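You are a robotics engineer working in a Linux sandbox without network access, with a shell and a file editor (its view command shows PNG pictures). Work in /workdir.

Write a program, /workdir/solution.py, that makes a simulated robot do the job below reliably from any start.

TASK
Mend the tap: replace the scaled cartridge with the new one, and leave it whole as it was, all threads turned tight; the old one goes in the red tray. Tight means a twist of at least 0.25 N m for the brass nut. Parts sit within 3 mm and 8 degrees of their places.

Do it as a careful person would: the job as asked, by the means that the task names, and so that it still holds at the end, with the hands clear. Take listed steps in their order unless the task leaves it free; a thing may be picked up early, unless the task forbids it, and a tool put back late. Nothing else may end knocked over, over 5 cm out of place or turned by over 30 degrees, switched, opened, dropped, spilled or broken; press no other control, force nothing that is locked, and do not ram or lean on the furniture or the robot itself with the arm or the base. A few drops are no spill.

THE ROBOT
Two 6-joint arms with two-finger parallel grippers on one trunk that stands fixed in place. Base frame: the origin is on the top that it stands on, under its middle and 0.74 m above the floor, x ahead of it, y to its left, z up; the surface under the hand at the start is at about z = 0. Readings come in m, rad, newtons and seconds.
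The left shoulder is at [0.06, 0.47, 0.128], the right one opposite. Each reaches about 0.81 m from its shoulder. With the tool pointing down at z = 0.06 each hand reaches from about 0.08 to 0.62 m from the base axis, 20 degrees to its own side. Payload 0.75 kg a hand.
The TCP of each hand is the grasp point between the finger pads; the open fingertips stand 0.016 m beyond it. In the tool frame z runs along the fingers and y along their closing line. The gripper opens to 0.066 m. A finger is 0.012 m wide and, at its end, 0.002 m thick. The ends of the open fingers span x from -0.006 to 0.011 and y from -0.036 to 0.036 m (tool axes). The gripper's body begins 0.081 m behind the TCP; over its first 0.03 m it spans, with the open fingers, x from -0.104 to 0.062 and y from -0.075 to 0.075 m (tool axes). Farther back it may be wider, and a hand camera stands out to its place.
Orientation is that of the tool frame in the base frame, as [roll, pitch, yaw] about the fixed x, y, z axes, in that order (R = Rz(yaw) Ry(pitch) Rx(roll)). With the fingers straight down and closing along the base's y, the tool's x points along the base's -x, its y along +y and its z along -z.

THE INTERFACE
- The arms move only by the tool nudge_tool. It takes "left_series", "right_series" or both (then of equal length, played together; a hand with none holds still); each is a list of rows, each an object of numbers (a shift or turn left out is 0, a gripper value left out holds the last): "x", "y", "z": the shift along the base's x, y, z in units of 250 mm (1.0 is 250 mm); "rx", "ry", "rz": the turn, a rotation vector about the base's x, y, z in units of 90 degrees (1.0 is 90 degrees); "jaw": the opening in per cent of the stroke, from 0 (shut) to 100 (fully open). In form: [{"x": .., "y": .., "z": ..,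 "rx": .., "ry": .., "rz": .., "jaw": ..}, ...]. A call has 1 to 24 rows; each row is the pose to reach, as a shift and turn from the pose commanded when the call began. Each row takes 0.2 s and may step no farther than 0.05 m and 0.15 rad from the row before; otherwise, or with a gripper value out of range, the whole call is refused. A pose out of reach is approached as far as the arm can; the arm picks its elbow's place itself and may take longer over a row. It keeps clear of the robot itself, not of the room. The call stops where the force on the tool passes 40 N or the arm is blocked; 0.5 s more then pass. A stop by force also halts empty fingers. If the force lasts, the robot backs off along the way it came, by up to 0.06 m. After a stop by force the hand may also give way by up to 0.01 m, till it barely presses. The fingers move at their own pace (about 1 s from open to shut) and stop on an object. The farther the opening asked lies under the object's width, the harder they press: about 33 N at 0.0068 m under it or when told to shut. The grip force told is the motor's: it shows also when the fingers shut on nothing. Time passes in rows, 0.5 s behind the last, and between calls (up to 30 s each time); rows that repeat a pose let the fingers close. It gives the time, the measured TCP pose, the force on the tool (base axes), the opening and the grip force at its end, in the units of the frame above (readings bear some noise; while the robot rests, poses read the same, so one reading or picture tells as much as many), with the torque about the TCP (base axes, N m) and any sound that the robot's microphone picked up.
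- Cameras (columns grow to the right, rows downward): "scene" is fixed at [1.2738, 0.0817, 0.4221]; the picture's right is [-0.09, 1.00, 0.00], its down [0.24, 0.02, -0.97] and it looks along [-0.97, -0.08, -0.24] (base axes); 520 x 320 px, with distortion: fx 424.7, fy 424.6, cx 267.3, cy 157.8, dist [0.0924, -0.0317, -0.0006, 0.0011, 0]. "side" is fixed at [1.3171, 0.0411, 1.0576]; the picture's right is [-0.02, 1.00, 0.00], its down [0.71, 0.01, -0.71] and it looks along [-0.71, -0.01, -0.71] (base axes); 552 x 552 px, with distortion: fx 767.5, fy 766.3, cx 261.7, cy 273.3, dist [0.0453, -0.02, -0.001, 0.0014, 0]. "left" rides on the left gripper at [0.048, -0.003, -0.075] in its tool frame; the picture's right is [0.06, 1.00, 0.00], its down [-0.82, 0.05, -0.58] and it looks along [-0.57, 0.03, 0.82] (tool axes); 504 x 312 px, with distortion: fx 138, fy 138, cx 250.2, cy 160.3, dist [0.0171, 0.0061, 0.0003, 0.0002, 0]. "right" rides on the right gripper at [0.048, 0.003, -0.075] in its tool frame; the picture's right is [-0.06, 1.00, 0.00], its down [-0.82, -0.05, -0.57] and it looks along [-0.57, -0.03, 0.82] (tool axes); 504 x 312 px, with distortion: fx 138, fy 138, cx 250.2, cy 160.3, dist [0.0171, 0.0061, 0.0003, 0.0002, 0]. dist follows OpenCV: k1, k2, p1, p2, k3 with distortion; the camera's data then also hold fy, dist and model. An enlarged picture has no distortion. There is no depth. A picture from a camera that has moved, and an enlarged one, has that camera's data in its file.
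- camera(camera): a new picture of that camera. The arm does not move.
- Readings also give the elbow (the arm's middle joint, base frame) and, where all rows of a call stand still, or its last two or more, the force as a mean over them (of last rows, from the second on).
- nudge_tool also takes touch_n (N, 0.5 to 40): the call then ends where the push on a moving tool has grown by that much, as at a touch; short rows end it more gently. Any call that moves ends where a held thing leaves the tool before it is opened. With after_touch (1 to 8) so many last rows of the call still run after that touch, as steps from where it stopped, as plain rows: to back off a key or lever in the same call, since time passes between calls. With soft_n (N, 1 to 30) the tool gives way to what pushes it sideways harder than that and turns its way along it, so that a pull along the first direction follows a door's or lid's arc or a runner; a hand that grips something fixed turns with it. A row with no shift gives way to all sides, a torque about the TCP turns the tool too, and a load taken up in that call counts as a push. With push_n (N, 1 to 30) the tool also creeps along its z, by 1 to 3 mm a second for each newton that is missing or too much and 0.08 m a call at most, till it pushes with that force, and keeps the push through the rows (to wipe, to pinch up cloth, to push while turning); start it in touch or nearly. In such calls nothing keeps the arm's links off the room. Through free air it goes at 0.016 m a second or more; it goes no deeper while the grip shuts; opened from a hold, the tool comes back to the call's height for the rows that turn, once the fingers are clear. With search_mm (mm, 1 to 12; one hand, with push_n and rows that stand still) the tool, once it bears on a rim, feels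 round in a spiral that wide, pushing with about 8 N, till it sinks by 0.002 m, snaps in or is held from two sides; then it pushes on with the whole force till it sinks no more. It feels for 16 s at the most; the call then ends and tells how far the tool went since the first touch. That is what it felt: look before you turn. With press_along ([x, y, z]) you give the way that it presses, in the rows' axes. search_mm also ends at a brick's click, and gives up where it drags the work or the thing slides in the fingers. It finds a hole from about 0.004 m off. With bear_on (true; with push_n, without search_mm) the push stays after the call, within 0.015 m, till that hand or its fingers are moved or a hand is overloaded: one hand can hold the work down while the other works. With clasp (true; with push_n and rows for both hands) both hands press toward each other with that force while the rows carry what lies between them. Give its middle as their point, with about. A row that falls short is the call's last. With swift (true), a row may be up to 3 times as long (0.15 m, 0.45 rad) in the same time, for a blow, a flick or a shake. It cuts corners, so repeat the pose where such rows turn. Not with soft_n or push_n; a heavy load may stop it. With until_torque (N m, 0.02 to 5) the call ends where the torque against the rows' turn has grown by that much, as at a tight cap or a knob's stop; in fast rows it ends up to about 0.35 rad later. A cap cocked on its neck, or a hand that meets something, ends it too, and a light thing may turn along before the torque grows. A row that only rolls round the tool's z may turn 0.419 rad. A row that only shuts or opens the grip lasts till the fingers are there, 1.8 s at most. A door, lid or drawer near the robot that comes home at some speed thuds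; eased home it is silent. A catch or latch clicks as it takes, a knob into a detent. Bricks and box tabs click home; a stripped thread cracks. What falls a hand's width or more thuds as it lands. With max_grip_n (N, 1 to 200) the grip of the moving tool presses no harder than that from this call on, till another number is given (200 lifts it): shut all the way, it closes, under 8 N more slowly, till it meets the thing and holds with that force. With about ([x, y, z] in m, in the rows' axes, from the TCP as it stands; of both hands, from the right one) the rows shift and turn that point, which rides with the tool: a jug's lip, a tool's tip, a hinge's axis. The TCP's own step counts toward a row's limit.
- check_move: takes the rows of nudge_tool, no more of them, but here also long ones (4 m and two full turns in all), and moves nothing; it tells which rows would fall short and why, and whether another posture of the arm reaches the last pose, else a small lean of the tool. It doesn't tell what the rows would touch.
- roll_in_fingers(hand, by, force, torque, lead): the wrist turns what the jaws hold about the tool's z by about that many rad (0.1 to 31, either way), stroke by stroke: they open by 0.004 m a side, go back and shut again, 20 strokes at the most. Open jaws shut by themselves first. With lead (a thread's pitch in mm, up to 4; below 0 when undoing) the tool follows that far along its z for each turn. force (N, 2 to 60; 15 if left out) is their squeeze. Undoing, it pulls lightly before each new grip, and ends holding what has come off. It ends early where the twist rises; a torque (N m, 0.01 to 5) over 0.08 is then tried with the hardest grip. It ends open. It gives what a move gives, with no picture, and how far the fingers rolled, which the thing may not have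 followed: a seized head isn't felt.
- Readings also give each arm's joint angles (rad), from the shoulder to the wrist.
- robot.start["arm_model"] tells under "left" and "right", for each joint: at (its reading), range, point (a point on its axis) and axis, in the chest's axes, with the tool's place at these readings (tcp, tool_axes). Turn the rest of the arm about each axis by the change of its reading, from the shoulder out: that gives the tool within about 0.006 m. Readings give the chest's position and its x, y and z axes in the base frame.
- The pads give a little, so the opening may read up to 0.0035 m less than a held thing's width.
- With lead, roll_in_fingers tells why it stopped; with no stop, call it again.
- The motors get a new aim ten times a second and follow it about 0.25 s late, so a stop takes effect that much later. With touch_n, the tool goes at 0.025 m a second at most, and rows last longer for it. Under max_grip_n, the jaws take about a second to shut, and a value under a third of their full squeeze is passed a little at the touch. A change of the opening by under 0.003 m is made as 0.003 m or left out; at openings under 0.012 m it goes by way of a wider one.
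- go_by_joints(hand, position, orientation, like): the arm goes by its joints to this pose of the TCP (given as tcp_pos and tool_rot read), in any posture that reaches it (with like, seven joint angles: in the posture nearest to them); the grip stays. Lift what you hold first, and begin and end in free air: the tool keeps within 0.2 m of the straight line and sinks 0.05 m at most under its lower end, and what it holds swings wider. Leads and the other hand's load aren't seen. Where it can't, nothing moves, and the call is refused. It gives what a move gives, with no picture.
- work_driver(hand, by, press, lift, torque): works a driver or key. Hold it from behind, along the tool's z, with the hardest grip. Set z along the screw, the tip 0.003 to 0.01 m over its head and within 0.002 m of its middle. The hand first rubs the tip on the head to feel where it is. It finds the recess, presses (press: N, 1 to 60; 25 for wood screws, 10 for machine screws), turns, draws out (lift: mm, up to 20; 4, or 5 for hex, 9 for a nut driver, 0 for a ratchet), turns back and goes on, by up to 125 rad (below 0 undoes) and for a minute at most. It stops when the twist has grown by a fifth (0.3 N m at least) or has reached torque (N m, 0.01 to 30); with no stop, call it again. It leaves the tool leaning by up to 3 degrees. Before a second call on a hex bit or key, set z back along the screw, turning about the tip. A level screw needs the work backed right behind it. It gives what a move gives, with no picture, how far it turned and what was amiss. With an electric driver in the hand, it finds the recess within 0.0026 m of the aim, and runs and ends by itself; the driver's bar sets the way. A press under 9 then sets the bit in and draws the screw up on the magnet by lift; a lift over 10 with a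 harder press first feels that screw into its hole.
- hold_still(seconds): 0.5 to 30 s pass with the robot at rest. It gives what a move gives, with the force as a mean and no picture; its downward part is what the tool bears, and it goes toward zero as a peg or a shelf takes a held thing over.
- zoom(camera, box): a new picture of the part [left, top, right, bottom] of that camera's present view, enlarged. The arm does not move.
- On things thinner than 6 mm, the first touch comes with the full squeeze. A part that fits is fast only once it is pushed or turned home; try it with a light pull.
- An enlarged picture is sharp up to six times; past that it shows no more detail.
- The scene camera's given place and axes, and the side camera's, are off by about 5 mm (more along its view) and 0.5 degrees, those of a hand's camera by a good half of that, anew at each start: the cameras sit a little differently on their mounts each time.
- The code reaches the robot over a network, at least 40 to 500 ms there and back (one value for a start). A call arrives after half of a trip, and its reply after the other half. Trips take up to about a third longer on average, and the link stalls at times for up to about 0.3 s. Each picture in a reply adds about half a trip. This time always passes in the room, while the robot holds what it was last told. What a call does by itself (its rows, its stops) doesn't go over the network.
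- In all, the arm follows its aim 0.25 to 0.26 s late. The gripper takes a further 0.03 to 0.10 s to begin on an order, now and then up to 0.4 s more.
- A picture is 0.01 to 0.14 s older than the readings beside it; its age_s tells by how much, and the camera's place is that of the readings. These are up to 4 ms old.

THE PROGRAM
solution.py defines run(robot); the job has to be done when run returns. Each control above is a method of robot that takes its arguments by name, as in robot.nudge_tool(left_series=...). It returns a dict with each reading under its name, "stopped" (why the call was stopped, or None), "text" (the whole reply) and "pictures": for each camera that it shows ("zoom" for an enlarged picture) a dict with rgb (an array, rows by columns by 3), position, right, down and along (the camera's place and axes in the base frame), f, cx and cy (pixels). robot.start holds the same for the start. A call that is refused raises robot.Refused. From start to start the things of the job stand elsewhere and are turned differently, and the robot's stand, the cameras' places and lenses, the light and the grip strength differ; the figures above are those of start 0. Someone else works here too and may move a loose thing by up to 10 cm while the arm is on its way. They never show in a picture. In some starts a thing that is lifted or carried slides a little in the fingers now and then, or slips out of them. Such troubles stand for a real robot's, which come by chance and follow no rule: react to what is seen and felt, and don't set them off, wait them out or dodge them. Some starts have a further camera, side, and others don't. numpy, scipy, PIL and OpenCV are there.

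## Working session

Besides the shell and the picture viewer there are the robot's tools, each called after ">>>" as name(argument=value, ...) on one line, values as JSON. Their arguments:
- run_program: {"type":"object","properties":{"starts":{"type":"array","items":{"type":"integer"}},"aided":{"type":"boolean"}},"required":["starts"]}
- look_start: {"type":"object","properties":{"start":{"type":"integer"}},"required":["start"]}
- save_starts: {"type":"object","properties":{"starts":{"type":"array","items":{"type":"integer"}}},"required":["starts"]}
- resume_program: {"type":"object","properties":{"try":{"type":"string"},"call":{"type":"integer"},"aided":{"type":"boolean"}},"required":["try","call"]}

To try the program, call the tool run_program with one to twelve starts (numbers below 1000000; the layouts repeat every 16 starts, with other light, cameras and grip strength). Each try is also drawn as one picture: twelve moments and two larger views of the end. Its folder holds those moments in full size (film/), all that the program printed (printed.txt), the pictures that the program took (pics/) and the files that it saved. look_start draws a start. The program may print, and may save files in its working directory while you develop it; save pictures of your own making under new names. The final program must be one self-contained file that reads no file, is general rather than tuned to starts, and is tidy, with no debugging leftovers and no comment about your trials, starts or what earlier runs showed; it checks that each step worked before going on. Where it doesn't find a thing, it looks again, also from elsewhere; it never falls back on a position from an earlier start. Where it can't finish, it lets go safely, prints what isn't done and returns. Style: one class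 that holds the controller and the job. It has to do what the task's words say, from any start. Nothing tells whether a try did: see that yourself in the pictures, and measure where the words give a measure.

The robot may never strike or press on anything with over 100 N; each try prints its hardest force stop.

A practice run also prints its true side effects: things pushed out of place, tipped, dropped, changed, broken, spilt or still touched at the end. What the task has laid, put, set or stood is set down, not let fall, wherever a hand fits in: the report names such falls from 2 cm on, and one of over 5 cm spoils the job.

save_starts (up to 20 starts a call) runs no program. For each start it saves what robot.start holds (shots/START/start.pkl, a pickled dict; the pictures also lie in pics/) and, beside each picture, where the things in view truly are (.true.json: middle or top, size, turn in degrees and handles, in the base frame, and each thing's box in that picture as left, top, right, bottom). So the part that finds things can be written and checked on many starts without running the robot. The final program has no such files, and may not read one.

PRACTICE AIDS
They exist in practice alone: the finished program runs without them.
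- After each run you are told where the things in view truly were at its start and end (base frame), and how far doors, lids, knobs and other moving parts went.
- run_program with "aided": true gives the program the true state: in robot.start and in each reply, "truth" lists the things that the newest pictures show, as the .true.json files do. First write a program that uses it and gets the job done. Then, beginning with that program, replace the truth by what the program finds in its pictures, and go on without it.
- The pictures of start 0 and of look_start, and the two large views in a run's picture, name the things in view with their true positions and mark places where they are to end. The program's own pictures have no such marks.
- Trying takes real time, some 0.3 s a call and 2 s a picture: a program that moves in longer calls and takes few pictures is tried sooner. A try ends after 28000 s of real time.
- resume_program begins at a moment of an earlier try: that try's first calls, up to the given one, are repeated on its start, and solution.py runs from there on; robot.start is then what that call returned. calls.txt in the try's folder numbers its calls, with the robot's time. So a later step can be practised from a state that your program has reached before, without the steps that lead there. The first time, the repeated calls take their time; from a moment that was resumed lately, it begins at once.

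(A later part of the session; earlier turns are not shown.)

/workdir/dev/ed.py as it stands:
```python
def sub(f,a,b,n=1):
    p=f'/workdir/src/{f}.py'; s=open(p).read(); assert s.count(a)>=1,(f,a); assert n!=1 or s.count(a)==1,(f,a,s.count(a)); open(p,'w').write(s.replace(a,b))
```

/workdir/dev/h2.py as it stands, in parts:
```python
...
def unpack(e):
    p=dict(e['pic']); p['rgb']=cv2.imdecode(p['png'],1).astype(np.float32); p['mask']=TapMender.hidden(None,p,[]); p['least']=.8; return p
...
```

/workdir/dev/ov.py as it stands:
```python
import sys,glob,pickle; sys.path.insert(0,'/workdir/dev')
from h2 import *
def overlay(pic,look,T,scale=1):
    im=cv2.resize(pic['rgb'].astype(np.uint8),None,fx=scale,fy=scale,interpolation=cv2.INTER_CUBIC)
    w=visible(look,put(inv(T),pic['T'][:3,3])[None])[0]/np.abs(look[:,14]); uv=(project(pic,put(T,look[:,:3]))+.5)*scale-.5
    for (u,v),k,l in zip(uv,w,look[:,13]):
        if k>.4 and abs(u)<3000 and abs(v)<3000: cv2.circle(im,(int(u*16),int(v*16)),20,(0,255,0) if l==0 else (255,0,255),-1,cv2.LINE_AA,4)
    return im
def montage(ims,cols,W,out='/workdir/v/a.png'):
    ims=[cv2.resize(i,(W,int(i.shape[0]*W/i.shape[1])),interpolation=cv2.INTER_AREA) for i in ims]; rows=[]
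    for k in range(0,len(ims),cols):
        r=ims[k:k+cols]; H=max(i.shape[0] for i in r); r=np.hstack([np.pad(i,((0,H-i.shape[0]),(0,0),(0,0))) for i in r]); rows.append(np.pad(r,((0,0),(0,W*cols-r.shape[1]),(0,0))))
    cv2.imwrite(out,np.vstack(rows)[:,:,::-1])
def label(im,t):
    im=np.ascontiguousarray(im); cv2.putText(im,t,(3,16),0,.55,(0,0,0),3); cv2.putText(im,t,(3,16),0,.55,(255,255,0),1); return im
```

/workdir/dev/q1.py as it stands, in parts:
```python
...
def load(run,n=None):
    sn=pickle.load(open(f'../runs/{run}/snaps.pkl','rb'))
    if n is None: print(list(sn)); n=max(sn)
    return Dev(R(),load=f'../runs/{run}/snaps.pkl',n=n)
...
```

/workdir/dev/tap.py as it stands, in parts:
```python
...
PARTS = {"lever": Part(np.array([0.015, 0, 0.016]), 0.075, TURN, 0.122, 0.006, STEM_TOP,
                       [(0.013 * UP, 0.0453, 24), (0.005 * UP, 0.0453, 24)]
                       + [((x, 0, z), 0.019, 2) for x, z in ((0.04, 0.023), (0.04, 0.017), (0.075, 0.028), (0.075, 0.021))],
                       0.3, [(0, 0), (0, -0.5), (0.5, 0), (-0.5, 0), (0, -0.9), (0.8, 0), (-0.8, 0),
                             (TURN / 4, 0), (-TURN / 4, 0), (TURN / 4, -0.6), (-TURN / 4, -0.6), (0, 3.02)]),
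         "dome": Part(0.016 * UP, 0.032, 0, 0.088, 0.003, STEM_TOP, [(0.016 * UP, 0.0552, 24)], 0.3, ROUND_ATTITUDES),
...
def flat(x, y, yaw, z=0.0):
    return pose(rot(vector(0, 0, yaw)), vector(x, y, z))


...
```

```bash
cd /workdir; cat src/6_job.py
```

```text
    # ---- Handling ----

    def lookout(self, point, height, roll):
        """Goes as near as it can to look at a point from that height, the hand turned by about roll from its bearing."""
        back, turn, lean = grid(np.arange(0.02, 0.5, 0.02), roll * np.array([1, 0.75, 0.5, 0]), [0, 0.2, 0.4]).T
        heading = self.bearing(self.hand, point) + turn
        tools = down(vector(point[0] - back * np.cos(heading), point[1] - back * np.sin(heading), height), heading, lean)
        ease = self.ease(self.hand, tools)
        self.travel(tools[np.where(ease > 0, 1 + 6 * ease - back - 0.15 * np.abs(turn - roll), ease).argmax()], JAW)

    def survey(self):
        """Finds the work place, and has the hand that will work there learn where it truly is."""
        cameras = [camera for camera in self.shots if camera not in self.arms]
        pics = [self.picture(camera, self.shots[camera]) for camera in cameras]
        if not self.find_work_place(pics):
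            pics = [self.look(camera) for camera in cameras]
            if not any(self.find_work_place(few) for few in [pics] + [[pic] for pic in pics]):
                raise GiveUp("the mat with the tap isn't seen")
        self.find_leaflet(pics)
        tap = self.where("plate")[:3, 3]
        self.worker, helper = sorted(self.arms, key=lambda hand: length(self.shoulder(hand) - tap))
        self.use(helper)
        self.use(self.worker)
        self.find_leaflet(pics + self.get_bearings())
        self.lost[NEW] = put(self.where("mat"), [0.05, 0, 0])

    def get_bearings(self):
        """Looks at the work place from well above, with the wrist rolled three ways."""
        pics = []
        for height, roll in ((0.27, 0), (0.25, 1.2), (0.23, -1.2)):
            self.lookout(self.where("plate")[:3, 3], height, roll)
            pics.append(self.look(self.hand))
            self.register(pics[-1], (10, 5, 3) if roll else (25, 14, 7, 4, 3))
        return pics

    def take_over(self, hand):
        """Goes on with that hand, which first gets its bearings if it hasn't yet."""
        self.use(hand)
        if np.sqrt(self.cov[AT[hand], AT[hand]][0, 0]) > 0.01:
            self.get_bearings()

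    def close_on(self, name, grasp):
        """Brings the fingers around a part, shuts them and takes it as held."""
        source, planned = self.pose_of(name), inv(grasp.tool)
        self.set_jaw(opening_for(grasp.width))
        self.settle(source @ grasp.tool)
        self.set_jaw(0)
        if abs(self.opening() - grasp.width) > 0.0025:
            self.set_jaw(opening_for(max(self.opening(), grasp.width)))
            self.move(self.hover(self.tool(), self.top_of(name), grasp.width))
            raise Retry(f"the fingers didn't get the {name}")
        self.hold = nudged(planned, gap(planned, inv(self.tool()) @ source) * [1, 0, 1, 0, 1, 0])
        self.held, self.held_width = name, self.opening()
        self.loose.pop(name, None)

    def pull_to(self, goal):
        """Lifts what the fingers grip toward the goal; tells whether it came along freely."""
        self.move(goal, 0.008, touching=True)
        return length(gap(self.tool(), goal)[:3]) < 0.003 or self.now[self.hand + "_contact_force"][2] > -10

    def let_go(self):
        """Opens the fingers where the part stands, and draws the hand back off it."""
        self.relax()
        top, self.held = self.top_of(self.held), None
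        self.set_jaw(opening_for(self.held_width))
        self.move(self.hover(self.tool(), top + 0.012, self.held_width))
        self.set_jaw(JAW)

    def pick_up(self, name, grasp):
        """Takes a loose part, after making sure of its place from close by."""
        def ease():
            return self.ease(self.hand, (self.loose[name] @ grasp.tool)[None], opening_for(grasp.width), [name], True)[0]

        planned = min(ease(), 0)
        for height in (0.02, 0.005):
            self.travel(self.hover(self.loose[name] @ grasp.tool, self.top_of(name) + height, grasp.width), JAW)
            self.locate(name)
            if ease() < planned - 0.003:
                raise Retry(f"the {name} is to be taken another way")
        self.close_on(name, grasp)
        start = self.tool()
        if not self.pull_to(pose(p=self.way_out(name)) @ start):
            self.move(start)
            if name == "nut" and length(self.pose_of(name)[:3, 3] - self.seat(name)[:3, 3]) < 0.012:
                self.on_tap[name] = np.eye(4)
            else:
                self.loose[name] = self.pose_of(name)
            self.let_go()
            raise Retry(f"the {name} is caught")
        self.measure_hold()

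    def set_down(self):
        """Sets the held part down on the best berth, and looks how it has come to rest."""
        name = self.held
        for _ in range(3):
            target, hold = self.berth(), self.hold
            self.travel(self.eased(lifted(target, 0.012) @ inv(hold)))
            self.see()
            self.measure_hold()
            if length(gap(hold, self.hold)[3:]) < 0.12 and (name != OLD or self.room_around(name, target) > 0.002):
                break
        if self.move(self.eased(lifted(target, -0.002) @ inv(self.hold), -0.003), 0.006, touching=True):
            raise Retry(f"the {name} met something on its way down")
        self.loose[name] = target
        self.let_go()
        if target[2, 2] < 0.99:
            self.search(self.lose(name))
        else:
            self.locate(name)

    def shift(self, name):
        """Sets a loose part where it belongs for now, or else one step nearer to that."""
        hand, grasp = self.way_to_berth(name, self.arms, self.loose[name], grasps(name))
        self.take_over(hand)
        self.pick_up(name, grasp)
        self.set_down()

    def stow(self, name):
        """Sees to it that the old cartridge is in the tray, or that another part stands ready for the working hand."""
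        for _ in range(6):
            if name == OLD:
                there = put(inv(self.where("tray")) @ self.loose[name], shape(name))
                if (np.abs(there[:, :2]) < np.array(BOXES["tray"][:2]) / 2).all() and there[:, 2].min() < TRAY_FLOOR + 0.005:
                    return
            elif self.stands(name) and self.way_to_tap(name):
                return
            self.shift(name)
        raise GiveUp(f"the {name} can't be set in its place")

    def reach_onto_tap(self, name, grasp):
        """Brings the open fingers to just above a part on the tap, and notes how high it sits at first."""
        self.take_over(self.worker)
        self.travel(self.hover(self.pose_of(name) @ grasp.tool, self.top_of(name) + 0.015, JAW), JAW)
        self.see()
        if name not in self.heights:
            score, T = self.seen_on_tap(name)
            self.heights[name] = score, T[2, 3]
        self.move(self.hover(self.pose_of(name) @ grasp.tool, self.top_of(name), JAW))
        self.see()

    def draw_off(self, name):
        """Pulls the held part straight up until it is clear of the tap."""
        start = self.tool()
        rise = PARTS[name].entry + 0.005 - self.pose_of(name)[2, 3]
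        for extra in (0, 0.012, 0.024, 0.036):
            free = self.pull_to(self.raised(start, start[2, 3] + rise + extra))
            risen = self.tool()[2, 3] - start[2, 3] > rise - 0.004
            if risen:
                break
        self.doubt("plate", 0.001, 0.01)
        if not (free and risen):
            self.move(start, 0.008, touching=True)
            self.let_go()
            raise Retry(f"the {name} doesn't come off")
        del self.on_tap[name]
        self.measure_hold()

    def over_tap(self, yaw, z, dx=0.0, dy=0.0):
        """The tool pose that puts the held part at that height over the tap's axis, so turned."""
        return self.where("plate") @ flat(dx, dy, yaw, z) @ inv(self.hold)

    def line_up(self, name):
        """Brings the held part just over the tap; gives its turn there."""
        merit, entry = self.best_target(self.hand, name, Grasp(inv(self.hold), self.held_width), self.entries(name))
        yaw = yaw_of(inv(self.where("plate")) @ entry)
        if merit > -0.004:
            self.travel(entry @ inv(self.hold))
        for _ in range(2):
            self.see()
            self.measure_hold()
            tool = self.over_tap(yaw, entry[2, 3])
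            if self.ease(self.hand, tool[None], self.held_width) < -0.004:
                raise Retry(f"the {name} has swung in the fingers")
            self.settle(tool)
        return yaw

    def lower(self, yaw):
        """Lowers the held part toward its seat a little at a time, circling where it rests on a rim.
        Gives how far above its seat it stays."""
        def height():
            return self.pose_of(self.held)[2, 3]

        rest = PARTS[self.held].seat + THREAD_LENGTH * (self.held == "nut")
        ring = np.vstack([circle(0.0015, 0, 8), circle(0.003, 0, 12), [[0, 0, 0]]])[:, :2]
        for z in np.linspace(height(), rest - 0.003, int((height() - rest) / 0.007) + 3)[1:]:
            self.move(self.over_tap(yaw, z), 0.006, touching=True)
            if height() - max(z, rest) > 0.0025:
                q = self.joints(self.hand)
                self.follow([self.joints_for(self.over_tap(yaw, z, *offset), q) for offset in ring], touching=True)
                if height() - max(z, rest) > 0.0025:
                    break
        self.relax()
        return height() - rest

    # ---- The nut ----

    def nut_grasp(self, roll):
        plate, (point, width, _) = self.where("plate"), PARTS["nut"].grips[0]
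        heading = self.bearing(self.worker, plate[:3, 3]) - yaw_of(plate) + roll
        return Grasp(down(point + THREAD_LENGTH / 2 * UP, heading), width)

    def grip_nut(self, roll):
        """With the fingers over or around the nut, rolls the wrist there, centres them and shuts them."""
        self.spin(roll - self.roll())
        self.doubt("plate", 0.001, 0.01)
        self.see()
        self.settle(self.seat("nut") @ self.nut_grasp(roll).tool)
        self.set_jaw(0)
        if abs(self.opening() - self.nut_grasp(roll).width) > 0.0025:
            self.set_jaw(JAW)
            raise Retry("the fingers didn't get the nut")

    def release_nut(self):
        self.relax()
        self.set_jaw(JAW)
        if not self.tied:
            self.tie()

    def undo_nut(self):
        """Turns the nut stroke by stroke until a light pull lifts it."""
        self.reach_onto_tap("nut", self.nut_grasp(0))
        for stroke in range(9):
            self.grip_nut(-ROLL_LIMIT)
            self.spin(2 * ROLL_LIMIT)
            if (stroke + 1) * 2 * ROLL_LIMIT > THREAD_TURNS * TURN:
                before = self.tool()
                if self.pull_to(lifted(before, 0.008)):
                    self.settle(before)
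                    self.release_nut()
                    self.on_tap["nut"] = flat(0, 0, 0, THREAD_LENGTH)
                    return
            self.release_nut()
        raise GiveUp("the nut doesn't come undone")

    def tighten_nut(self):
        """Turns the nut down until the twist rises, and again from a new grip to be sure. If it
        hasn't run down its whole thread by then, it comes off to be set on anew."""
        if "nut" not in self.on_tap:
            self.put_on("nut")
        self.reach_onto_tap("nut", self.nut_grasp(0))
        stopped = tight = False
        while not tight and self.nut_turned < 3 * THREAD_TURNS * TURN:
            self.grip_nut(ROLL_LIMIT)
            start, again = self.roll(), stopped
            stopped = bool(self.spin(-2 * ROLL_LIMIT, 0.1 if again else 0.25, until_torque=TIGHT))
            stroke = start - self.roll()
            self.nut_turned += stroke
            tight = stopped and again and stroke < 0.5
            self.release_nut()
        self.move(self.hover(self.tool(), self.top_of("nut") + 0.015, JAW))
        if not tight or self.nut_turned < 0.87 * THREAD_TURNS * TURN:
            self.nut_turned = 0.0
            self.take_off("nut")
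            raise Retry("the nut didn't run down its thread")

    # ---- The steps of the job ----

    def take_off(self, name):
        """Lifts a part off the tap and sets it down: the old cartridge in the tray, the others on the mat."""
        if name in self.on_tap:
            if name == "nut":
                self.undo_nut()
            grasp = self.way_to_berth(name, [self.worker], self.entries(name)[0], grasps(name, True))[1]
            self.reach_onto_tap(name, grasp)
            self.close_on(name, grasp)
            self.draw_off(name)
            self.set_down()
        self.stow(name)

    def put_on(self, name):
        """Carries a loose part to the tap, sets it on its seat and looks whether it sits right."""
        if name not in self.on_tap:
            if not self.way_to_tap(name):
                self.stow(name)
            self.take_over(self.worker)
            self.pick_up(name, self.way_to_tap(name))
            self.sounds = ""
            for _ in range(3):
                yaw = self.line_up(name)
                if self.lower(yaw) < (0.008 if name == NEW else 0.003):
                    break
                self.move(self.over_tap(yaw, PARTS[name].entry + 0.005))
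            else:
                raise Retry(f"the {name} doesn't go onto its seat")
            self.on_tap[name] = flat(0, 0, yaw)
            self.let_go()
            self.doubt("plate", 0.001, 0.01)
        self.see()
        rise = self.rise_of(name)
        if rise > PARTS[name].leeway:
            if name == NEW and rise < 0.007:
                self.wrong_yaw = yaw_of(self.on_tap[name])
            self.loose[name] = lifted(self.pose_of(name), rise)
            del self.on_tap[name]
            raise Retry(f"the {name} sits too high")

    def push_lever_home(self):
        """Presses the corner of the shut fingers on the middle of the lever's hub until it snaps onto the stem."""
        if "lever" not in self.on_tap:
            self.put_on("lever")

        def tool():
            top = put(self.seat("lever"), HUB_TOP * UP)
            return down(top, self.bearing(self.hand, top), 0.15) @ pose(p=[-0.005, 0, -PAD])

        for force in (24, 30, 36):
            if "snap" not in self.sounds:
                self.travel(lifted(tool(), 0.015))
                self.see()
                self.set_jaw(0)
                self.settle(lifted(tool(), 0.005))
                self.move(tool(), touching=True)
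                self.bear_down(force)
                self.move(self.raised(self.tool(), tool()[2, 3] + 0.02))
        if "snap" not in self.sounds:
            self.take_off("lever")
            raise Retry("the lever didn't snap on")

    def attempt(self, step, *args):
        """Runs a step, and begins it again, from a safe state, when it goes amiss."""
        for _ in range(15):
            try:
                self.free_hand()
                for name in list(self.lost):
                    self.search(name)
                return step(*args)
            except Retry as trouble:
                print(f"{trouble}; trying again")
        raise GiveUp("it went amiss too often")

    def free_hand(self):
        """Sets down whatever the hand still holds."""
        if self.held in self.on_tap:
            self.let_go()
        elif self.held:
            self.set_down()

    def steps(self):
        return [("find the tap", self.survey),
                ("have the new cartridge at hand", self.stow, NEW),
                ("take the lever off", self.take_off, "lever"),
                ("take the dome off", self.take_off, "dome"),
                ("take the nut off", self.take_off, "nut"),
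                ("put the old cartridge in the tray", self.take_off, OLD),
                ("fit the new cartridge", self.put_on, NEW),
                ("put the nut on", self.put_on, "nut"),
                ("tighten the nut", self.tighten_nut),
                ("put the dome on", self.put_on, "dome"),
                ("put the lever on", self.put_on, "lever"),
                ("press the lever home", self.push_lever_home),
                ("take the hands away", self.stand_aside)]

    def mend(self):
        steps = self.steps()
        try:
            while steps:
                self.attempt(*steps[0][1:])
                steps.pop(0)
            print("The tap is mended.")
        except GiveUp as reason:
            print(f"Stopped: {reason}. Not done: {', '.join(step[0] for step in steps)}.")
            with suppress(Retry, GiveUp):
                self.free_hand()
            with suppress(Retry):
                if self.hand:
                    self.stand_aside()


def run(robot):
    TapMender(robot).mend()
```

```bash
cd /workdir/dev; cat ed.py; cat ../build.sh; cat q9.py; cat h2.py; cat drop.py; cat ../solution.py
```

```text
def sub(f,a,b,n=1):
    p=f'/workdir/src/{f}.py'; s=open(p).read(); assert s.count(a)>=1,(f,a); assert n!=1 or s.count(a)==1,(f,a,s.count(a)); open(p,'w').write(s.replace(a,b))
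#!/bin/bash
cd /workdir/src && cat 1_head.py 2_vision.py 3_arm.py 4_plan.py 5_see.py 6_job.py > ../dev/tap.py && python3 -c "import sys; sys.path.insert(0,'/workdir/dev'); import tap" && wc -l ../dev/tap.py
from ov import *
H=pickle.load(open('levers.pkl','rb'))
def true_pose(e):
    b=mind(e); F=b.where('plate')@inv(true_tap(e['truth'])); t=e['truth']['tap lever']
    return F@flat(*t['centre'][:2],np.radians(t['yaw']),t['centre'][2])@pose(p=-np.array(CENTRE['lever'])),t['tilt']
if __name__=='__main__':
  ims=[]
  for o in H:
    if not o['first']: continue
    e=o['e']; p=dict(unpack(e),least=.4); b=mind(e); T,tilt=true_pose(e)
    if tilt>2: continue
    h=e['hold']; hd=np.degrees(np.arctan2(h[1,0],-h[0,0]))
    piv=put(inv(h),PAD*UP)
    s1,T1=b.match('lever',p,p['tool']@h,[.002,.0004,.002,0,0,.03],[3,0,5,0,0,2],pivot=piv,axes=p['tool'][:3,:3])
    s2,T2=b.match('lever',p,p['tool']@h,[.002,.0004,.002,0,.06,.03],[3,0,5,0,10,2],pivot=piv,axes=p['tool'][:3,:3])
    s3,T3=b.match('lever',p,T1,[.001,.001,.001,.015,.015,.02],pivot=piv,axes=p['tool'][:3,:3])
    g=lambda X:gap(h,inv(p['tool'])@X)*[1e3,1e3,1e3,57.3,57.3,57.3]
    print(o['run'][:3],o['run'][9:],e['n'],'handle %.0f w %.1f'%(hd,p['opening']*1e3),'%.2f %.2f %.2f'%(s1,s2,s3),g(T1),g(T2),g(T3))
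    if s2>s1+.06: ims+=[label(overlay(p,LOOKS['lever'],T1),f'{o["run"]} slid {s1:.2f}'),label(overlay(p,LOOKS['lever'],T2),f'swung {s2:.2f}')]
  montage(ims[:12],4,480)
import pickle, time, traceback, numpy as np, cv2
import tap
from tap import *
np.set_printoptions(precision=1,suppress=True,linewidth=170)
TN={'lever':'tap lever','dome':'cover dome','nut':'brass nut','old cartridge':'scaled cartridge','new cartridge':'new cartridge'}
CENTRE={'lever':(.0365,0,.0175),'dome':(0,0,.016),'nut':(0,0,.01),OLD:(0,0,.031),NEW:(0,0,.031)}
def true_name(truth,name):
    if TN[name] in truth: return TN[name]
    for k in truth:
        if name=='nut' and 'nut' in k: return k
def true_tap(truth):
    t=truth['tap body']; return flat(t['centre'][0],t['centre'][1],np.radians(t['yaw']))@pose(p=[-0.028,0,0])
KEEP=('robot','pics','snaps','log')
deg=lambda T:np.degrees(np.arccos(np.clip(T[2,2],-1,1)))
class Dev(TapMender):
    SAVE=True; WATCH=False
    def __init__(s,robot,load=None,n=None):
        s.pics=[]; s.snaps={}; s.log=[]
        if load:
            s.__dict__.update(pickle.loads(pickle.load(open(load,'rb'))[n])); s.robot=robot
            if 'right_tcp_pos' in robot.start: s.now=robot.start
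            return
        s.n=0; s.step=0; s.truth={}; s.fresh=set(); s.tag=''
        super().__init__(robot); s.aided=bool(robot.start.get('truth')); s.take(robot.start)
    def take(s,r):
        if r.get('truth') is None: return
        s.fresh=set()
        for t in r['truth']:
            if 'centre' in t: s.truth[t['name']]=t; s.fresh.add(t['name'])
    def say(s,*a): print(f"[{s.n} {s.now.get('t',0):.0f}s]",*a)
    def call(s,name,**a):
        try: r=super().call(name,**a)
        finally: s.n+=1
        if r.get('stopped'): s.say('STOP',name,r['stopped'][:90])
        odd=[l for l in r['text'].split('\n') if l and not l.startswith(('hardest press','left_','right_','chest','t:','stops so','stopped','right joints','left joints'))]
        if odd and name not in('camera','zoom'): s.say('TEXT',name,[o[:140] for o in odd])
        s.take(r)
        if s.hand and 'right_tcp_pos' in r:
            s.log.append((s.n,name,r['t'],s.hand,s.tool(),s.opening(),r[s.hand+'_contact_force'],r[s.hand+'_moment'],s.tag))
        return r
    def keep(s,p,kind):
        if s.SAVE:
            s.pics.append(dict(pic=p,kind=kind,n=s.n,tag=s.tag,truth={k:s.truth[k] for k in s.truth},fresh=set(s.fresh),state=s.state.copy(),held=s.held,hold=s.hold,on_tap=dict(s.on_tap),loose=dict(s.loose),lost=dict(s.lost),leaflet=s.leaflet))
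            if len(s.pics)>3: s.pack(s.pics[-4])
    def pack(s,e):
        p=e['pic']
        if 'png' not in p: e['pic']={k:v for k,v in p.items() if k not in('rgb','layers','mask')}; e['pic']['png']=cv2.imencode('.jpg',p['rgb'].astype(np.uint8),[1,97,cv2.IMWRITE_JPEG_SAMPLING_FACTOR,cv2.IMWRITE_JPEG_SAMPLING_FACTOR_444])[1]
    def look(s,c):
        p=super().look(c); s.keep(p,'wide'); return p
    def close_up(s,c,point,r):
        p=super().close_up(c,point,r); s.keep(p,'zoom'); return p
    def find_leaflet(s,pics):
        super().find_leaflet(pics)
        if s.aided and 'tap leaflet' in s.truth:
            l=s.truth['tap leaflet']; L=flat(*l['centre'][:2],np.radians(l['yaw']))@pose(p=[0,-.0965,0]); D=inv(L)@inv(s.frame())@s.leaflet
            s.say('leaflet err',D[:2,3]*1e3,'%.1f'%np.degrees(yaw_of(D)))
    def bear_down(s,f):
        r=super().bear_down(f); s.show(f'bore {f}'); return r
    def register(s,pic,reaches=(10,5,3)):
        before=s.tool() if s.hand==pic['camera'] else None; pl=s.where('plate')
        a=super().register(pic,reaches)
        if before is not None:
            d=gap(inv(pl)@before,inv(s.where('plate'))@s.tool())
            bad=sum(v[0] for v in a.values())<.6*sum(v[1] for v in a.values())
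            if length(d[:3])>.0025 or sum(v[0] for v in a.values())<.4*sum(v[1] for v in a.values()): s.say('reg','BAD' if bad else '',d[:3]*1e3,list(a.values()))
        return a
    def frame(s):
        return s.where('plate')@inv(true_tap(s.truth)) if 'tap body' in s.truth else np.eye(4)
    def at(s,P): return (put(inv(s.where('plate')),P)*1e3).round().astype(int)
    def err(s,name,T):
        k=true_name(s.truth,name) if s.aided else None
        if T is None: return ''
        msg=f'tilt {deg(T):.0f}'
        if not k: return msg
        t=s.truth[k]; e=(put(T,CENTRE[name])-put(s.frame(),t['centre']))*1e3; per=np.degrees(PARTS[name].period)
        msg+=f"/{t['tilt']} err {e}"
        if per and t['tilt']<30: msg+=' yaw %.0f'%((np.degrees(yaw_of(inv(s.frame())@T))-t['yaw']+per/2)%per-per/2)
        return msg+('' if k in s.fresh else ' (stale)')
    def match(s,name,pic,T,steps,*a,**k):
        r=super().match(name,pic,T,steps,*a,**k); s.last=r[0]; s.lasts=getattr(s,'lasts',[])[-5:]+[round(float(r[0]),2)]; return r
    def locate(s,name):
        s.tag='locate '+name; s.lasts=[]
        try: super().locate(name)
        finally: s.say(f'locate {name} {s.lasts}',*([s.at(s.middle_of(name)),s.err(name,s.loose[name])] if name in s.loose else []))
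    def examine(s,name,spot):
        s.tag='examine '+name; score,T=super().examine(name,spot)
        s.say(f'examine {name} {score:.2f} spot',s.at(spot),s.err(name,T)); return score,T
    def search(s,name):
        s.tag='search '+name; s.say('search',name,s.at(s.lost[name])); return super().search(name)
    def suspects(s,last,pics):
        r=super().suspects(last,pics); k=true_name(s.truth,next(iter(s.lost))) if s.aided else None
        if k:
            c=put(s.frame(),s.truth[k]['centre']); d=[length((x-c)[:2]) for x in r]; s.say('suspects: truth',s.at(c),'tilt',s.truth[k]['tilt'],'rank',int(np.argmin(d)),'off %.0f'%(min(d)*1e3),'' if k in s.fresh else '(stale)')
        return r
    def find_again(s,box,pic):
        b=s.where(box); super().find_again(box,pic); s.say("find_again",box,gap(b,s.where(box))[:2]*1e3)
    def measure_hold(s):
        s.tag='hold '+str(s.held); before=s.hold; s.lasts=[]; super().measure_hold(); d=gap(before,s.hold)
        s.say(f"hold {s.held} {s.lasts} d",d[[0,2]]*1e3,'%.1f'%np.degrees(d[4]),s.err(s.held,s.pose_of(s.held)))
    def show(s,tag):
        T=inv(s.where('plate'))@s.tool(); h=s.hand
        s.say(tag,h[0],T[:3,3]*1e3,'tilt',np.degrees(T[:2,2]),'hd %.0f'%np.degrees(np.arctan2(-T[1,0],-T[0,0])),'F',s.now[h+'_contact_force'],'Mz',s.now[h+'_moment'][2],'w',s.opening())
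    def close_on(s,name,grasp):
        try: return super().close_on(name,grasp)
        finally: s.show('closed on '+name)
    def lower(s,yaw):
        n=s.n; r=super().lower(yaw); s.show(f'lowered {s.held} high {r*1e3:.1f} calls {s.n-n}'); return r
    def seen_on_tap(s,name):
        s.tag='seat '+name; score,T=super().seen_on_tap(name); ref=s.heights.get(OLD if name==NEW else name,(0,PARTS[name].seat))
        s.say(f'seen {name} {score:.2f} rise {(T[2,3]-ref[1])*1e3:.1f}',s.err(name,T)); return score,T
    def spin(s,angle,step=0.4,**how):
        r0=s.roll(); r=super().spin(angle,step,**how)
        if s.opening()<0.055: s.show(f'spin {s.roll()-r0:.2f}')
        return r
    def let_go(s):
        s.show(f'let go {s.held} tilt {deg(s.pose_of(s.held)):.0f}'); return super().let_go()
    def steps(s): return super().steps()[s.step:]
    def free_hand(s):
        s.snaps[s.n]=pickle.dumps({k:v for k,v in s.__dict__.items() if k not in KEEP}); return super().free_hand()
    def attempt(s,step,*args):
        s.say('=====',step.__name__,*args); s.tag=step.__name__
        if s.WATCH and s.worker:
            for c in s.shots:
                if c not in s.arms: s.tag='watch'; s.look(c)
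        r=super().attempt(step,*args); s.step+=1
        return r
    def go(s):
        import sys,io
        real=sys.stdout; sys.stdout=buf=io.StringIO()
        try: s.mend()
        except Exception: traceback.print_exc(file=sys.stdout)
        finally:
            sys.stdout=real; text=buf.getvalue(); open('full.txt','w').write(text)
            print('\n'.join(l[:150].replace('; trying again','') for l in text.split('\n') if l and (l[0]!='[' or 'leant' in l or 'STOP' in l and 'torque grew' not in l and 'left the tool' not in l))[-700:])
            for e in s.pics: s.pack(e)
            pickle.dump(s.snaps,open('snaps.pkl','wb')); pickle.dump(s.pics,open('data.pkl','wb')); pickle.dump(s.log,open('log.pkl','wb'))
            s.say('end; cpu %.0f s'%time.process_time())
def unpack(e):
    p=dict(e['pic']); p['rgb']=cv2.imdecode(p['png'],1).astype(np.float32); p['mask']=TapMender.hidden(None,p,[]); p['least']=.8; return p
def mind(e):
    b=TapMender.__new__(TapMender); b.state=e['state']; b.arm_radius=.026; b.held=e['held']; b.hold=e['hold']; b.lost=dict(e.get('lost',{}))
    b.on_tap=dict(e['on_tap']) if isinstance(e['on_tap'],dict) else {n:np.eye(4) for n in e['on_tap']}; b.loose={}
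    for n,v in e['loose'].items(): b.loose[n]=b.landed(n,flat(*v[1])) if isinstance(v,tuple) else v
    if e.get('leaflet') is not None: b.leaflet=e['leaflet']
    else: l=e['truth']['tap leaflet']; b.leaflet=b.where('plate')@inv(true_tap(e['truth']))@flat(*l['centre'][:2],np.radians(l['yaw']))@pose(p=[0,-.0965,0])
    return b
from h2 import *
class Drop(Dev):
    P=.45; MOST=6; fuse=None; drops=0; rng=None
    def close_on(s,name,grasp):
        s.fuse=None; super().close_on(name,grasp)
        if s.rng is None: s.rng=np.random.default_rng(int(abs(s.shots['scene']['f'])*1000))
        if s.drops<s.MOST and s.rng.random()<s.P*(1 if s.fresh_step else .3): s.fuse=s.rng.uniform(.02,.2) if s.rng.random()<.7 else s.rng.uniform(.02,.06)
        s.fresh_step=False
    def attempt(s,step,*a):
        s.fresh_step=True; return super().attempt(step,*a)
    def let_go(s):
        s.fuse=None; return super().let_go()
    def lower(s,yaw):
        s.fuse=None; return super().lower(yaw)
    def nudge(s,steps,jaw=None,**how):
        if s.held and s.fuse is not None and jaw is None:
            run=np.cumsum(length(np.diff(np.vstack([[0,0,0],np.array(steps)[:,:3]]),axis=0)))
            if run[-1]>s.fuse:
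                k=int(np.searchsorted(run,s.fuse))+1; s.fuse=None; s.drops+=1; steps=(list(steps)+[steps[-1]]*4)[:min(k+2,24)]
                rows=[dict(zip(("x","y","z","rx","ry","rz"),map(float,st/np.repeat([.25,np.pi/2],3)))) for st in steps]
                for r in rows[k:]: r['jaw']=min(100,100*(s.held_width+.01)/JAW)
                s.call('nudge_tool',**{s.hand+'_series':rows}); s.aim=s.resting_aim(); s.tied=False; s.call('hold_still',seconds=1.5)
                s.say('DROP',s.held,s.at(s.middle_of(s.held)))
                raise Retry(f'dropped {s.lose(s.held)}')
            s.fuse-=run[-1]
        return super().nudge(steps,jaw,**how)
import sys; sys.path.insert(0,'/workdir/dev')
from h2 import *
Dev.WATCH=True
def run(robot): Dev(robot).go()
```

```bash
cd /workdir/dev; cat hh7.py; cat an.py; cat q1.py; ls; ls ../runs | tail -30
```

```text
from ov import *
H=pickle.load(open('holds.pkl','rb'))
def prep(o):
    e=o['e']; p=unpack(e); b=mind(e); b.held=o['name']; b.loose={k:v for k,v in b.loose.items() if k in PARTS}; b.on_tap={k:v for k,v in b.on_tap.items() if k in PARTS and k!=o['name']}
    T=inv(p['tool'])@o['T']; ax=put(T,PARTS[o['name']].grips[0][0]); 
    if abs(ax[1])<.004: T[1,3]-=ax[1]
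    return b,p,T
def run(fn,names,cases,N=40):
    for nm in names:
        S=[o for o in H if o['name']==nm and o['e']['pic']['f'][0]>200]; S=[S[i] for i in some(S,N)]
        for label_,dz,pitch in cases:
            rng=np.random.default_rng(1); R=[]; t0=time.time()
            for o in S:
                b,p,T=prep(o); x=rng.normal(size=6)*[.0008,0,.0008,0,.012,.04*(nm=='lever')]; x[2]-=dz*rng.uniform(.5,1); x[4]+=pitch*rng.choice([-1,1])*rng.uniform(.6,1)
                b.hold=nudged(pose(p=-PAD*UP)@T,x*[1,1,1,0,0,0]); b.hold=pose(p=PAD*UP)@pose(rot(x[3:]))@b.hold
                s=fn(b,p); d=gap(T,b.hold); tilt=np.degrees(np.arccos(np.clip(T[:3,2]@b.hold[:3,2],-1,1)))
                R.append((s,length(d[:3])*1e3,tilt,p['f'][0],o['run'],o['e']['n']))
            A=np.array([r[:4] for r in R])
            print(f"{nm:14s}{label_:8s} score {np.percentile(A[:,0],[0,10,50]).round(2).tolist()} pos50/90/max {np.percentile(A[:,1],[50,90,100])} tilt {np.percentile(A[:,2],[50,90,100])} bad {((A[:,1]>4)|(A[:,2]>5)).sum()}/{len(A)} {(time.time()-t0)/len(A):.2f}s",[f"{r[4][:3]}_{r[4][9:]}:{r[5]}/{r[0]:.2f}" for r in R if r[1]>4 or r[2]>5][:4],flush=True)
CASES=[('still',0,0),('slide',.008,0),('swing',0,.45)]
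def present(b,pic):
    score, T = b.match(b.held, pic, pic["tool"] @ b.hold, [0.002, 0.0004, 0.002, 0, 0.06, 0.02 * (b.held == "lever")],
                              [3, 0, 4, 0, 10, 0], pivot=put(inv(b.hold), PAD * UP), axes=pic["tool"][:3, :3])
    if score > 0.4: b.hold = inv(pic["tool"]) @ T
    return score
def real(b,pic):
    L=[]; m=b.match; b.hand='right'; b.tool=lambda:pic['tool']; b.close_up=lambda *a:pic
    def mm(*a,**k): r=m(*a,**k); L.append(r[0]); return r
    b.match=mm; b.measure_hold(); return max(L[-2:])
if __name__=='__main__': run(real,sys.argv[1].split(','),CASES,int(sys.argv[2]))
# flag near misses in the logs
import re,sys,glob,numpy as np
for f in sorted(sum([glob.glob('../runs/'+a+'/full.txt') for a in sys.argv[1:]],[])):
    out=[]
    for l in open(f):
        l=l.strip(); m=re.search(r'tilt (\d+)/(\d+) err \[([^\]]*)\]',l); bad=False
        if m and 'stale' not in l:
            e=np.array(m[3].split(),float); ex='examine' in l
            sc=re.search(r'examine \D+ ([\d.]+) spot',l)
            bad=(abs(int(m[1])-int(m[2]))>4 or np.abs(e).max()>3.5) and not (ex and float(sc[1])<.55)
            y=re.search(r'yaw (-?\d+)',l); bad|=bool(y and abs(int(y[1]))>6 and not ex)
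        if 'lowered' in l: bad=int(re.search(r'calls (\d+)',l)[1])>9 or float(re.search(r'high (-?[\d.]+)',l)[1])>5.5
        if 'let go' in l: bad=int(re.search(r'tilt (\d+)',l)[1])>4
        if 'STOP' in l and 'torque' not in l or 'leant' in l or 'find_tray' in l or 'thud' in l or 'crack' in l or 'trying again' in l or 'Stopped' in l or 'Error' in l: bad=True
        if bad: out.append('   '+l[:135])
    print(f.split('/')[2]); print('\n'.join(out))
from h2 import *
import sys
class R: start={}
def load(run,n=None):
    sn=pickle.load(open(f'../runs/{run}/snaps.pkl','rb'))
    if n is None: print(list(sn)); n=max(sn)
    return Dev(R(),load=f'../runs/{run}/snaps.pkl',n=n)
if __name__=='__main__':
    s=load('034_start121',695); np.set_printoptions(precision=1)
    print(s.wrong_yaw, s.at(s.leaflet[:3,3]))
    (tools,w),=grasps(NEW,True); print(tools.shape)
    tools=tools.reshape(-1,4,4)
    for e in s.where('plate')@flat(0,0,around(4),.105):
        print((s.ease(s.worker,e@tools,opening_for(w),[NEW])*1e3).reshape(-1,4).T)
__pycache__
an.py
base.py
c1.py
c10.py
c2.py
c3.py
c4.py
c5.py
c6.py
c7.py
c8.py
c9.py
cal.py
core.py
d1.py
d2.py
d3.py
d4.py
d5.py
d6.py
d7.py
d8.py
drop.py
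dropfit.pkl
e1.py
e2.py
ed.py
edge.py
fa.py
geo.py
h2.py
h2_old.py
harness.py
hh1.py
hh10.py
hh11.py
hh2.py
hh3.py
hh4.py
hh5.py
hh6.py
hh7.py
hh8.py
hh9.py
holds.pkl
hv.py
l1.py
leaf.pkl
lever.pkl
levers.pkl
o1.txt
o2.txt
ov.py
p1.py
p2.py
p3.py
q1.py
q2.py
q3.py
q4.py
q5.py
q6.py
q7.py
q8.py
q9.py
s1.py
s2.py
s3.py
s4.py
s5.py
s6.py
s7.py
s8.py
t1.py
t2.py
t3.py
t4.py
t5.py
t6.py
t7.py
tap.py
tap_v1.py
v1.py
v2.py
v3.py
v4.py
034_start112
034_start113
034_start114
034_start115
034_start116
034_start117
034_start118
034_start120
034_start121
034_start122
035_start130
035_start131
035_start132
035_start133
035_start134
035_start135
035_start136
035_start137
035_start138
035_start139
036_start103
036_start107
036_start108
036_start133
036_start134
036_start135
036_start138
036_start139
036_start140
036_start141
```

```bash
cd /workdir/dev; cp -r ../src ../src_036; export OMP_NUM_THREADS=1 OPENBLAS_NUM_THREADS=1; python3 - <<'E'
from ed import sub
sub('6_job','self.on_tap[name] = flat(0, 0, yaw)\n','self.on_tap[name] = flat(0, 0, yaw if PARTS[name].period else 0)\n')
E
../build.sh; cat ov.py; python3 - <<'E'
from q9 import *
print(len(H)); 
ims=[]
seen=set()
for o in H:
    e=o['e']; h=e['hold']; hd=int(round(np.degrees(np.arctan2(h[1,0],-h[0,0]))/30))
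    if hd in seen or not o['first']: continue
    seen.add(hd); p=unpack(e); ims.append(label(p['rgb'].astype(np.uint8).copy(),f"{o['run']} {hd*30}"))
print(len(ims),ims[0].shape)
montage(ims[:9],3,620)
E
```

```text
1815 ../dev/tap.py
import sys,glob,pickle; sys.path.insert(0,'/workdir/dev')
from h2 import *
def overlay(pic,look,T,scale=1):
    im=cv2.resize(pic['rgb'].astype(np.uint8),None,fx=scale,fy=scale,interpolation=cv2.INTER_CUBIC)
    w=visible(look,put(inv(T),pic['T'][:3,3])[None])[0]/np.abs(look[:,14]); uv=(project(pic,put(T,look[:,:3]))+.5)*scale-.5
    for (u,v),k,l in zip(uv,w,look[:,13]):
        if k>.4 and abs(u)<3000 and abs(v)<3000: cv2.circle(im,(int(u*16),int(v*16)),20,(0,255,0) if l==0 else (255,0,255),-1,cv2.LINE_AA,4)
    return im
def montage(ims,cols,W,out='/workdir/v/a.png'):
    ims=[cv2.resize(i,(W,int(i.shape[0]*W/i.shape[1])),interpolation=cv2.INTER_AREA) for i in ims]; rows=[]
    for k in range(0,len(ims),cols):
        r=ims[k:k+cols]; H=max(i.shape[0] for i in r); r=np.hstack([np.pad(i,((0,H-i.shape[0]),(0,0),(0,0))) for i in r]); rows.append(np.pad(r,((0,0),(0,W*cols-r.shape[1]),(0,0))))
    cv2.imwrite(out,np.vstack(rows)[:,:,::-1])
def label(im,t):
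    im=np.ascontiguousarray(im); cv2.putText(im,t,(3,16),0,.55,(0,0,0),3); cv2.putText(im,t,(3,16),0,.55,(255,255,0),1); return im
287
11 (313, 504, 3)
```

View /workdir/v/a.png

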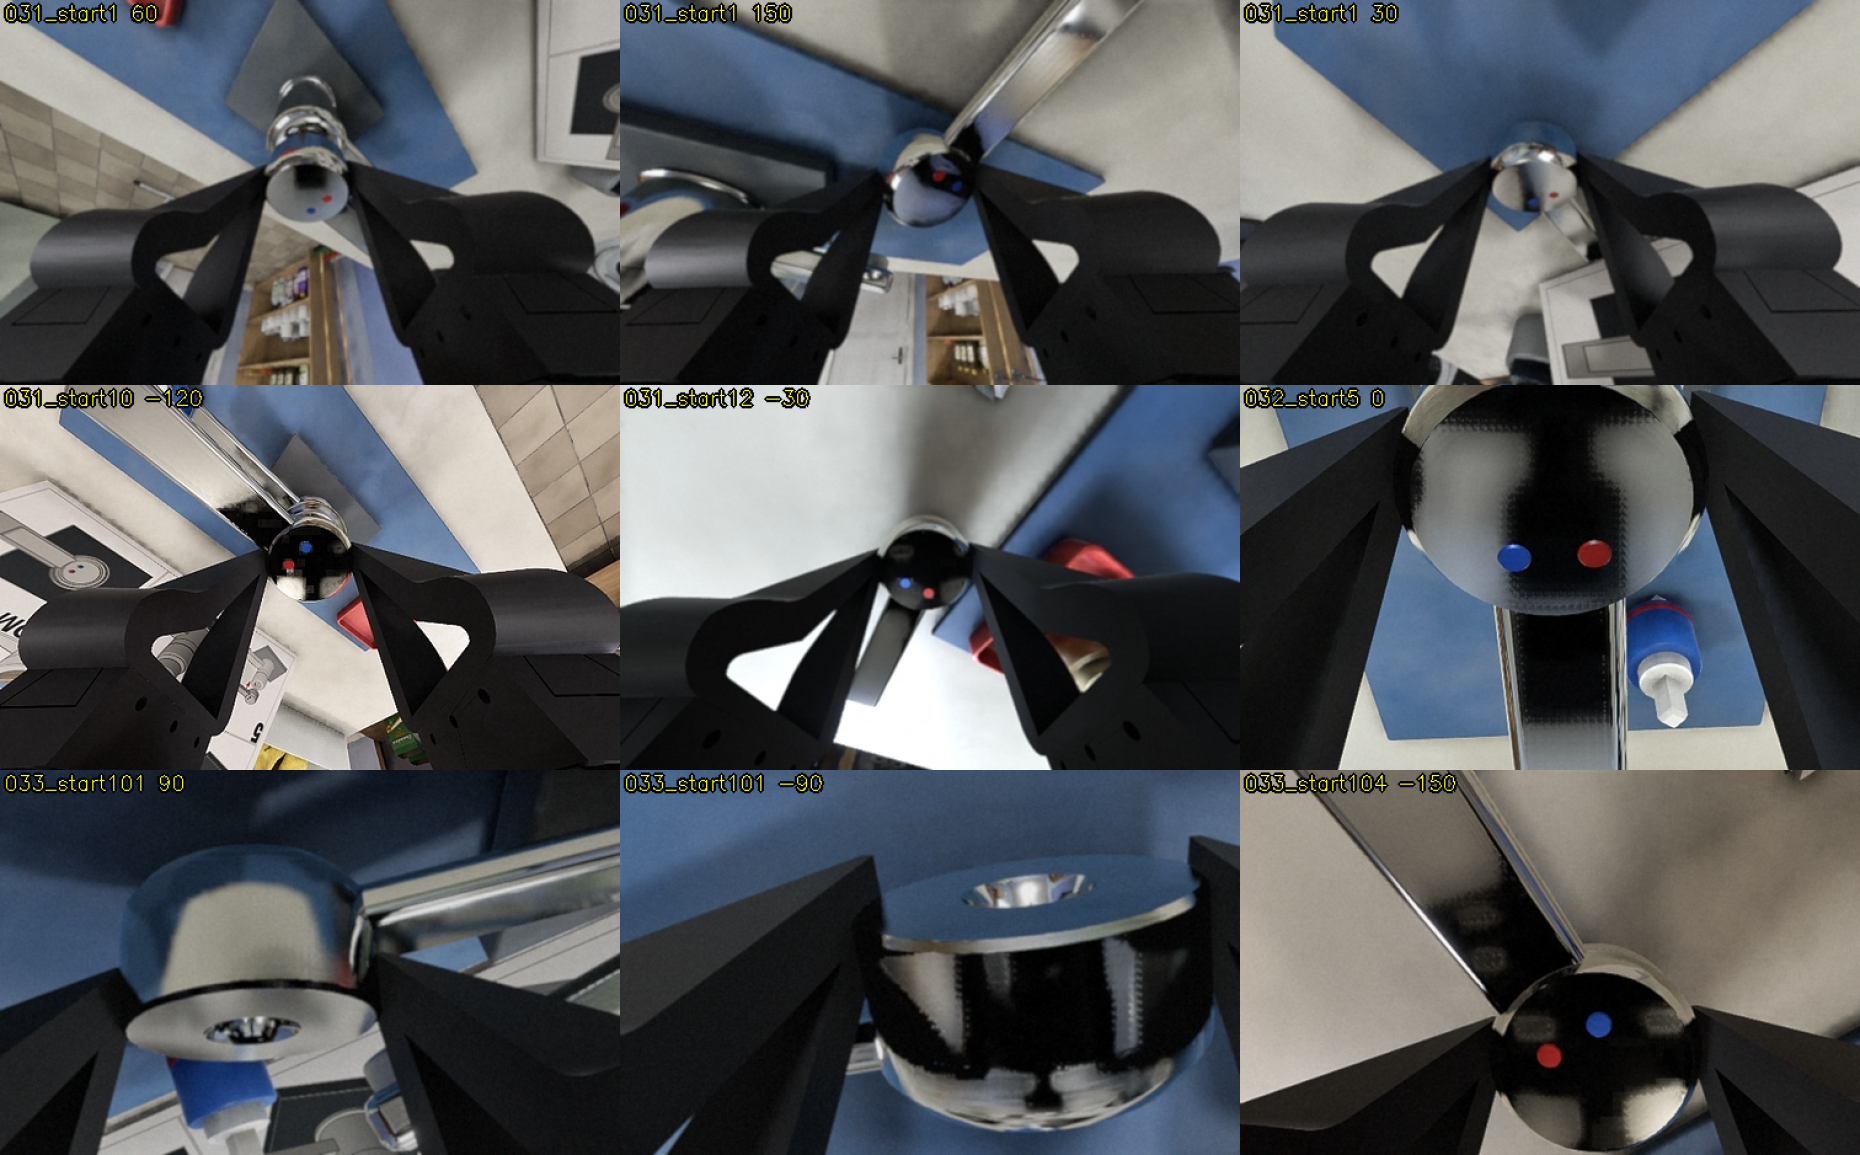

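```bash
cd /workdir/dev; export OMP_NUM_THREADS=1 OPENBLAS_NUM_THREADS=1; cat > r1.py <<'E'
from ov import *
import os
out=[]
for f in sorted(glob.glob('../runs/03[2-6]*/data.pkl')):
    run=f.split('/')[2]
    try: D=pickle.load(open(f,'rb'))
    except Exception as x: print(run,x); continue
    for e in D:
        if e['kind']=='zoom' and 'lever' in e['tag'] and 'tap lever' in e['truth'] and 'tap body' in e['truth'] and 'tap lever' in e['fresh']:
            out.append(dict(run=run,e=e))
pickle.dump(out,open('lev2.pkl','wb'))
from collections import Counter
print(Counter((o['e']['tag'],o['e']['pic']['camera'],o['e']['truth']['tap lever']['tilt']<=2) for o in out))
E
python3 r1.py
```

```text
Counter({('hold lever', 'right', True): 177, ('locate lever', 'right', True): 124, ('seat lever', 'scene', True): 75, ('examine lever', 'right', False): 66, ('locate lever', 'right', False): 45, ('examine lever', 'scene', False): 41, ('hold lever', 'right', False): 38, ('locate lever', 'left', False): 21, ('examine lever', 'left', False): 16, ('examine lever', 'right', True): 14, ('examine lever', 'scene', True): 7, ('hold lever', 'left', False): 5})
```

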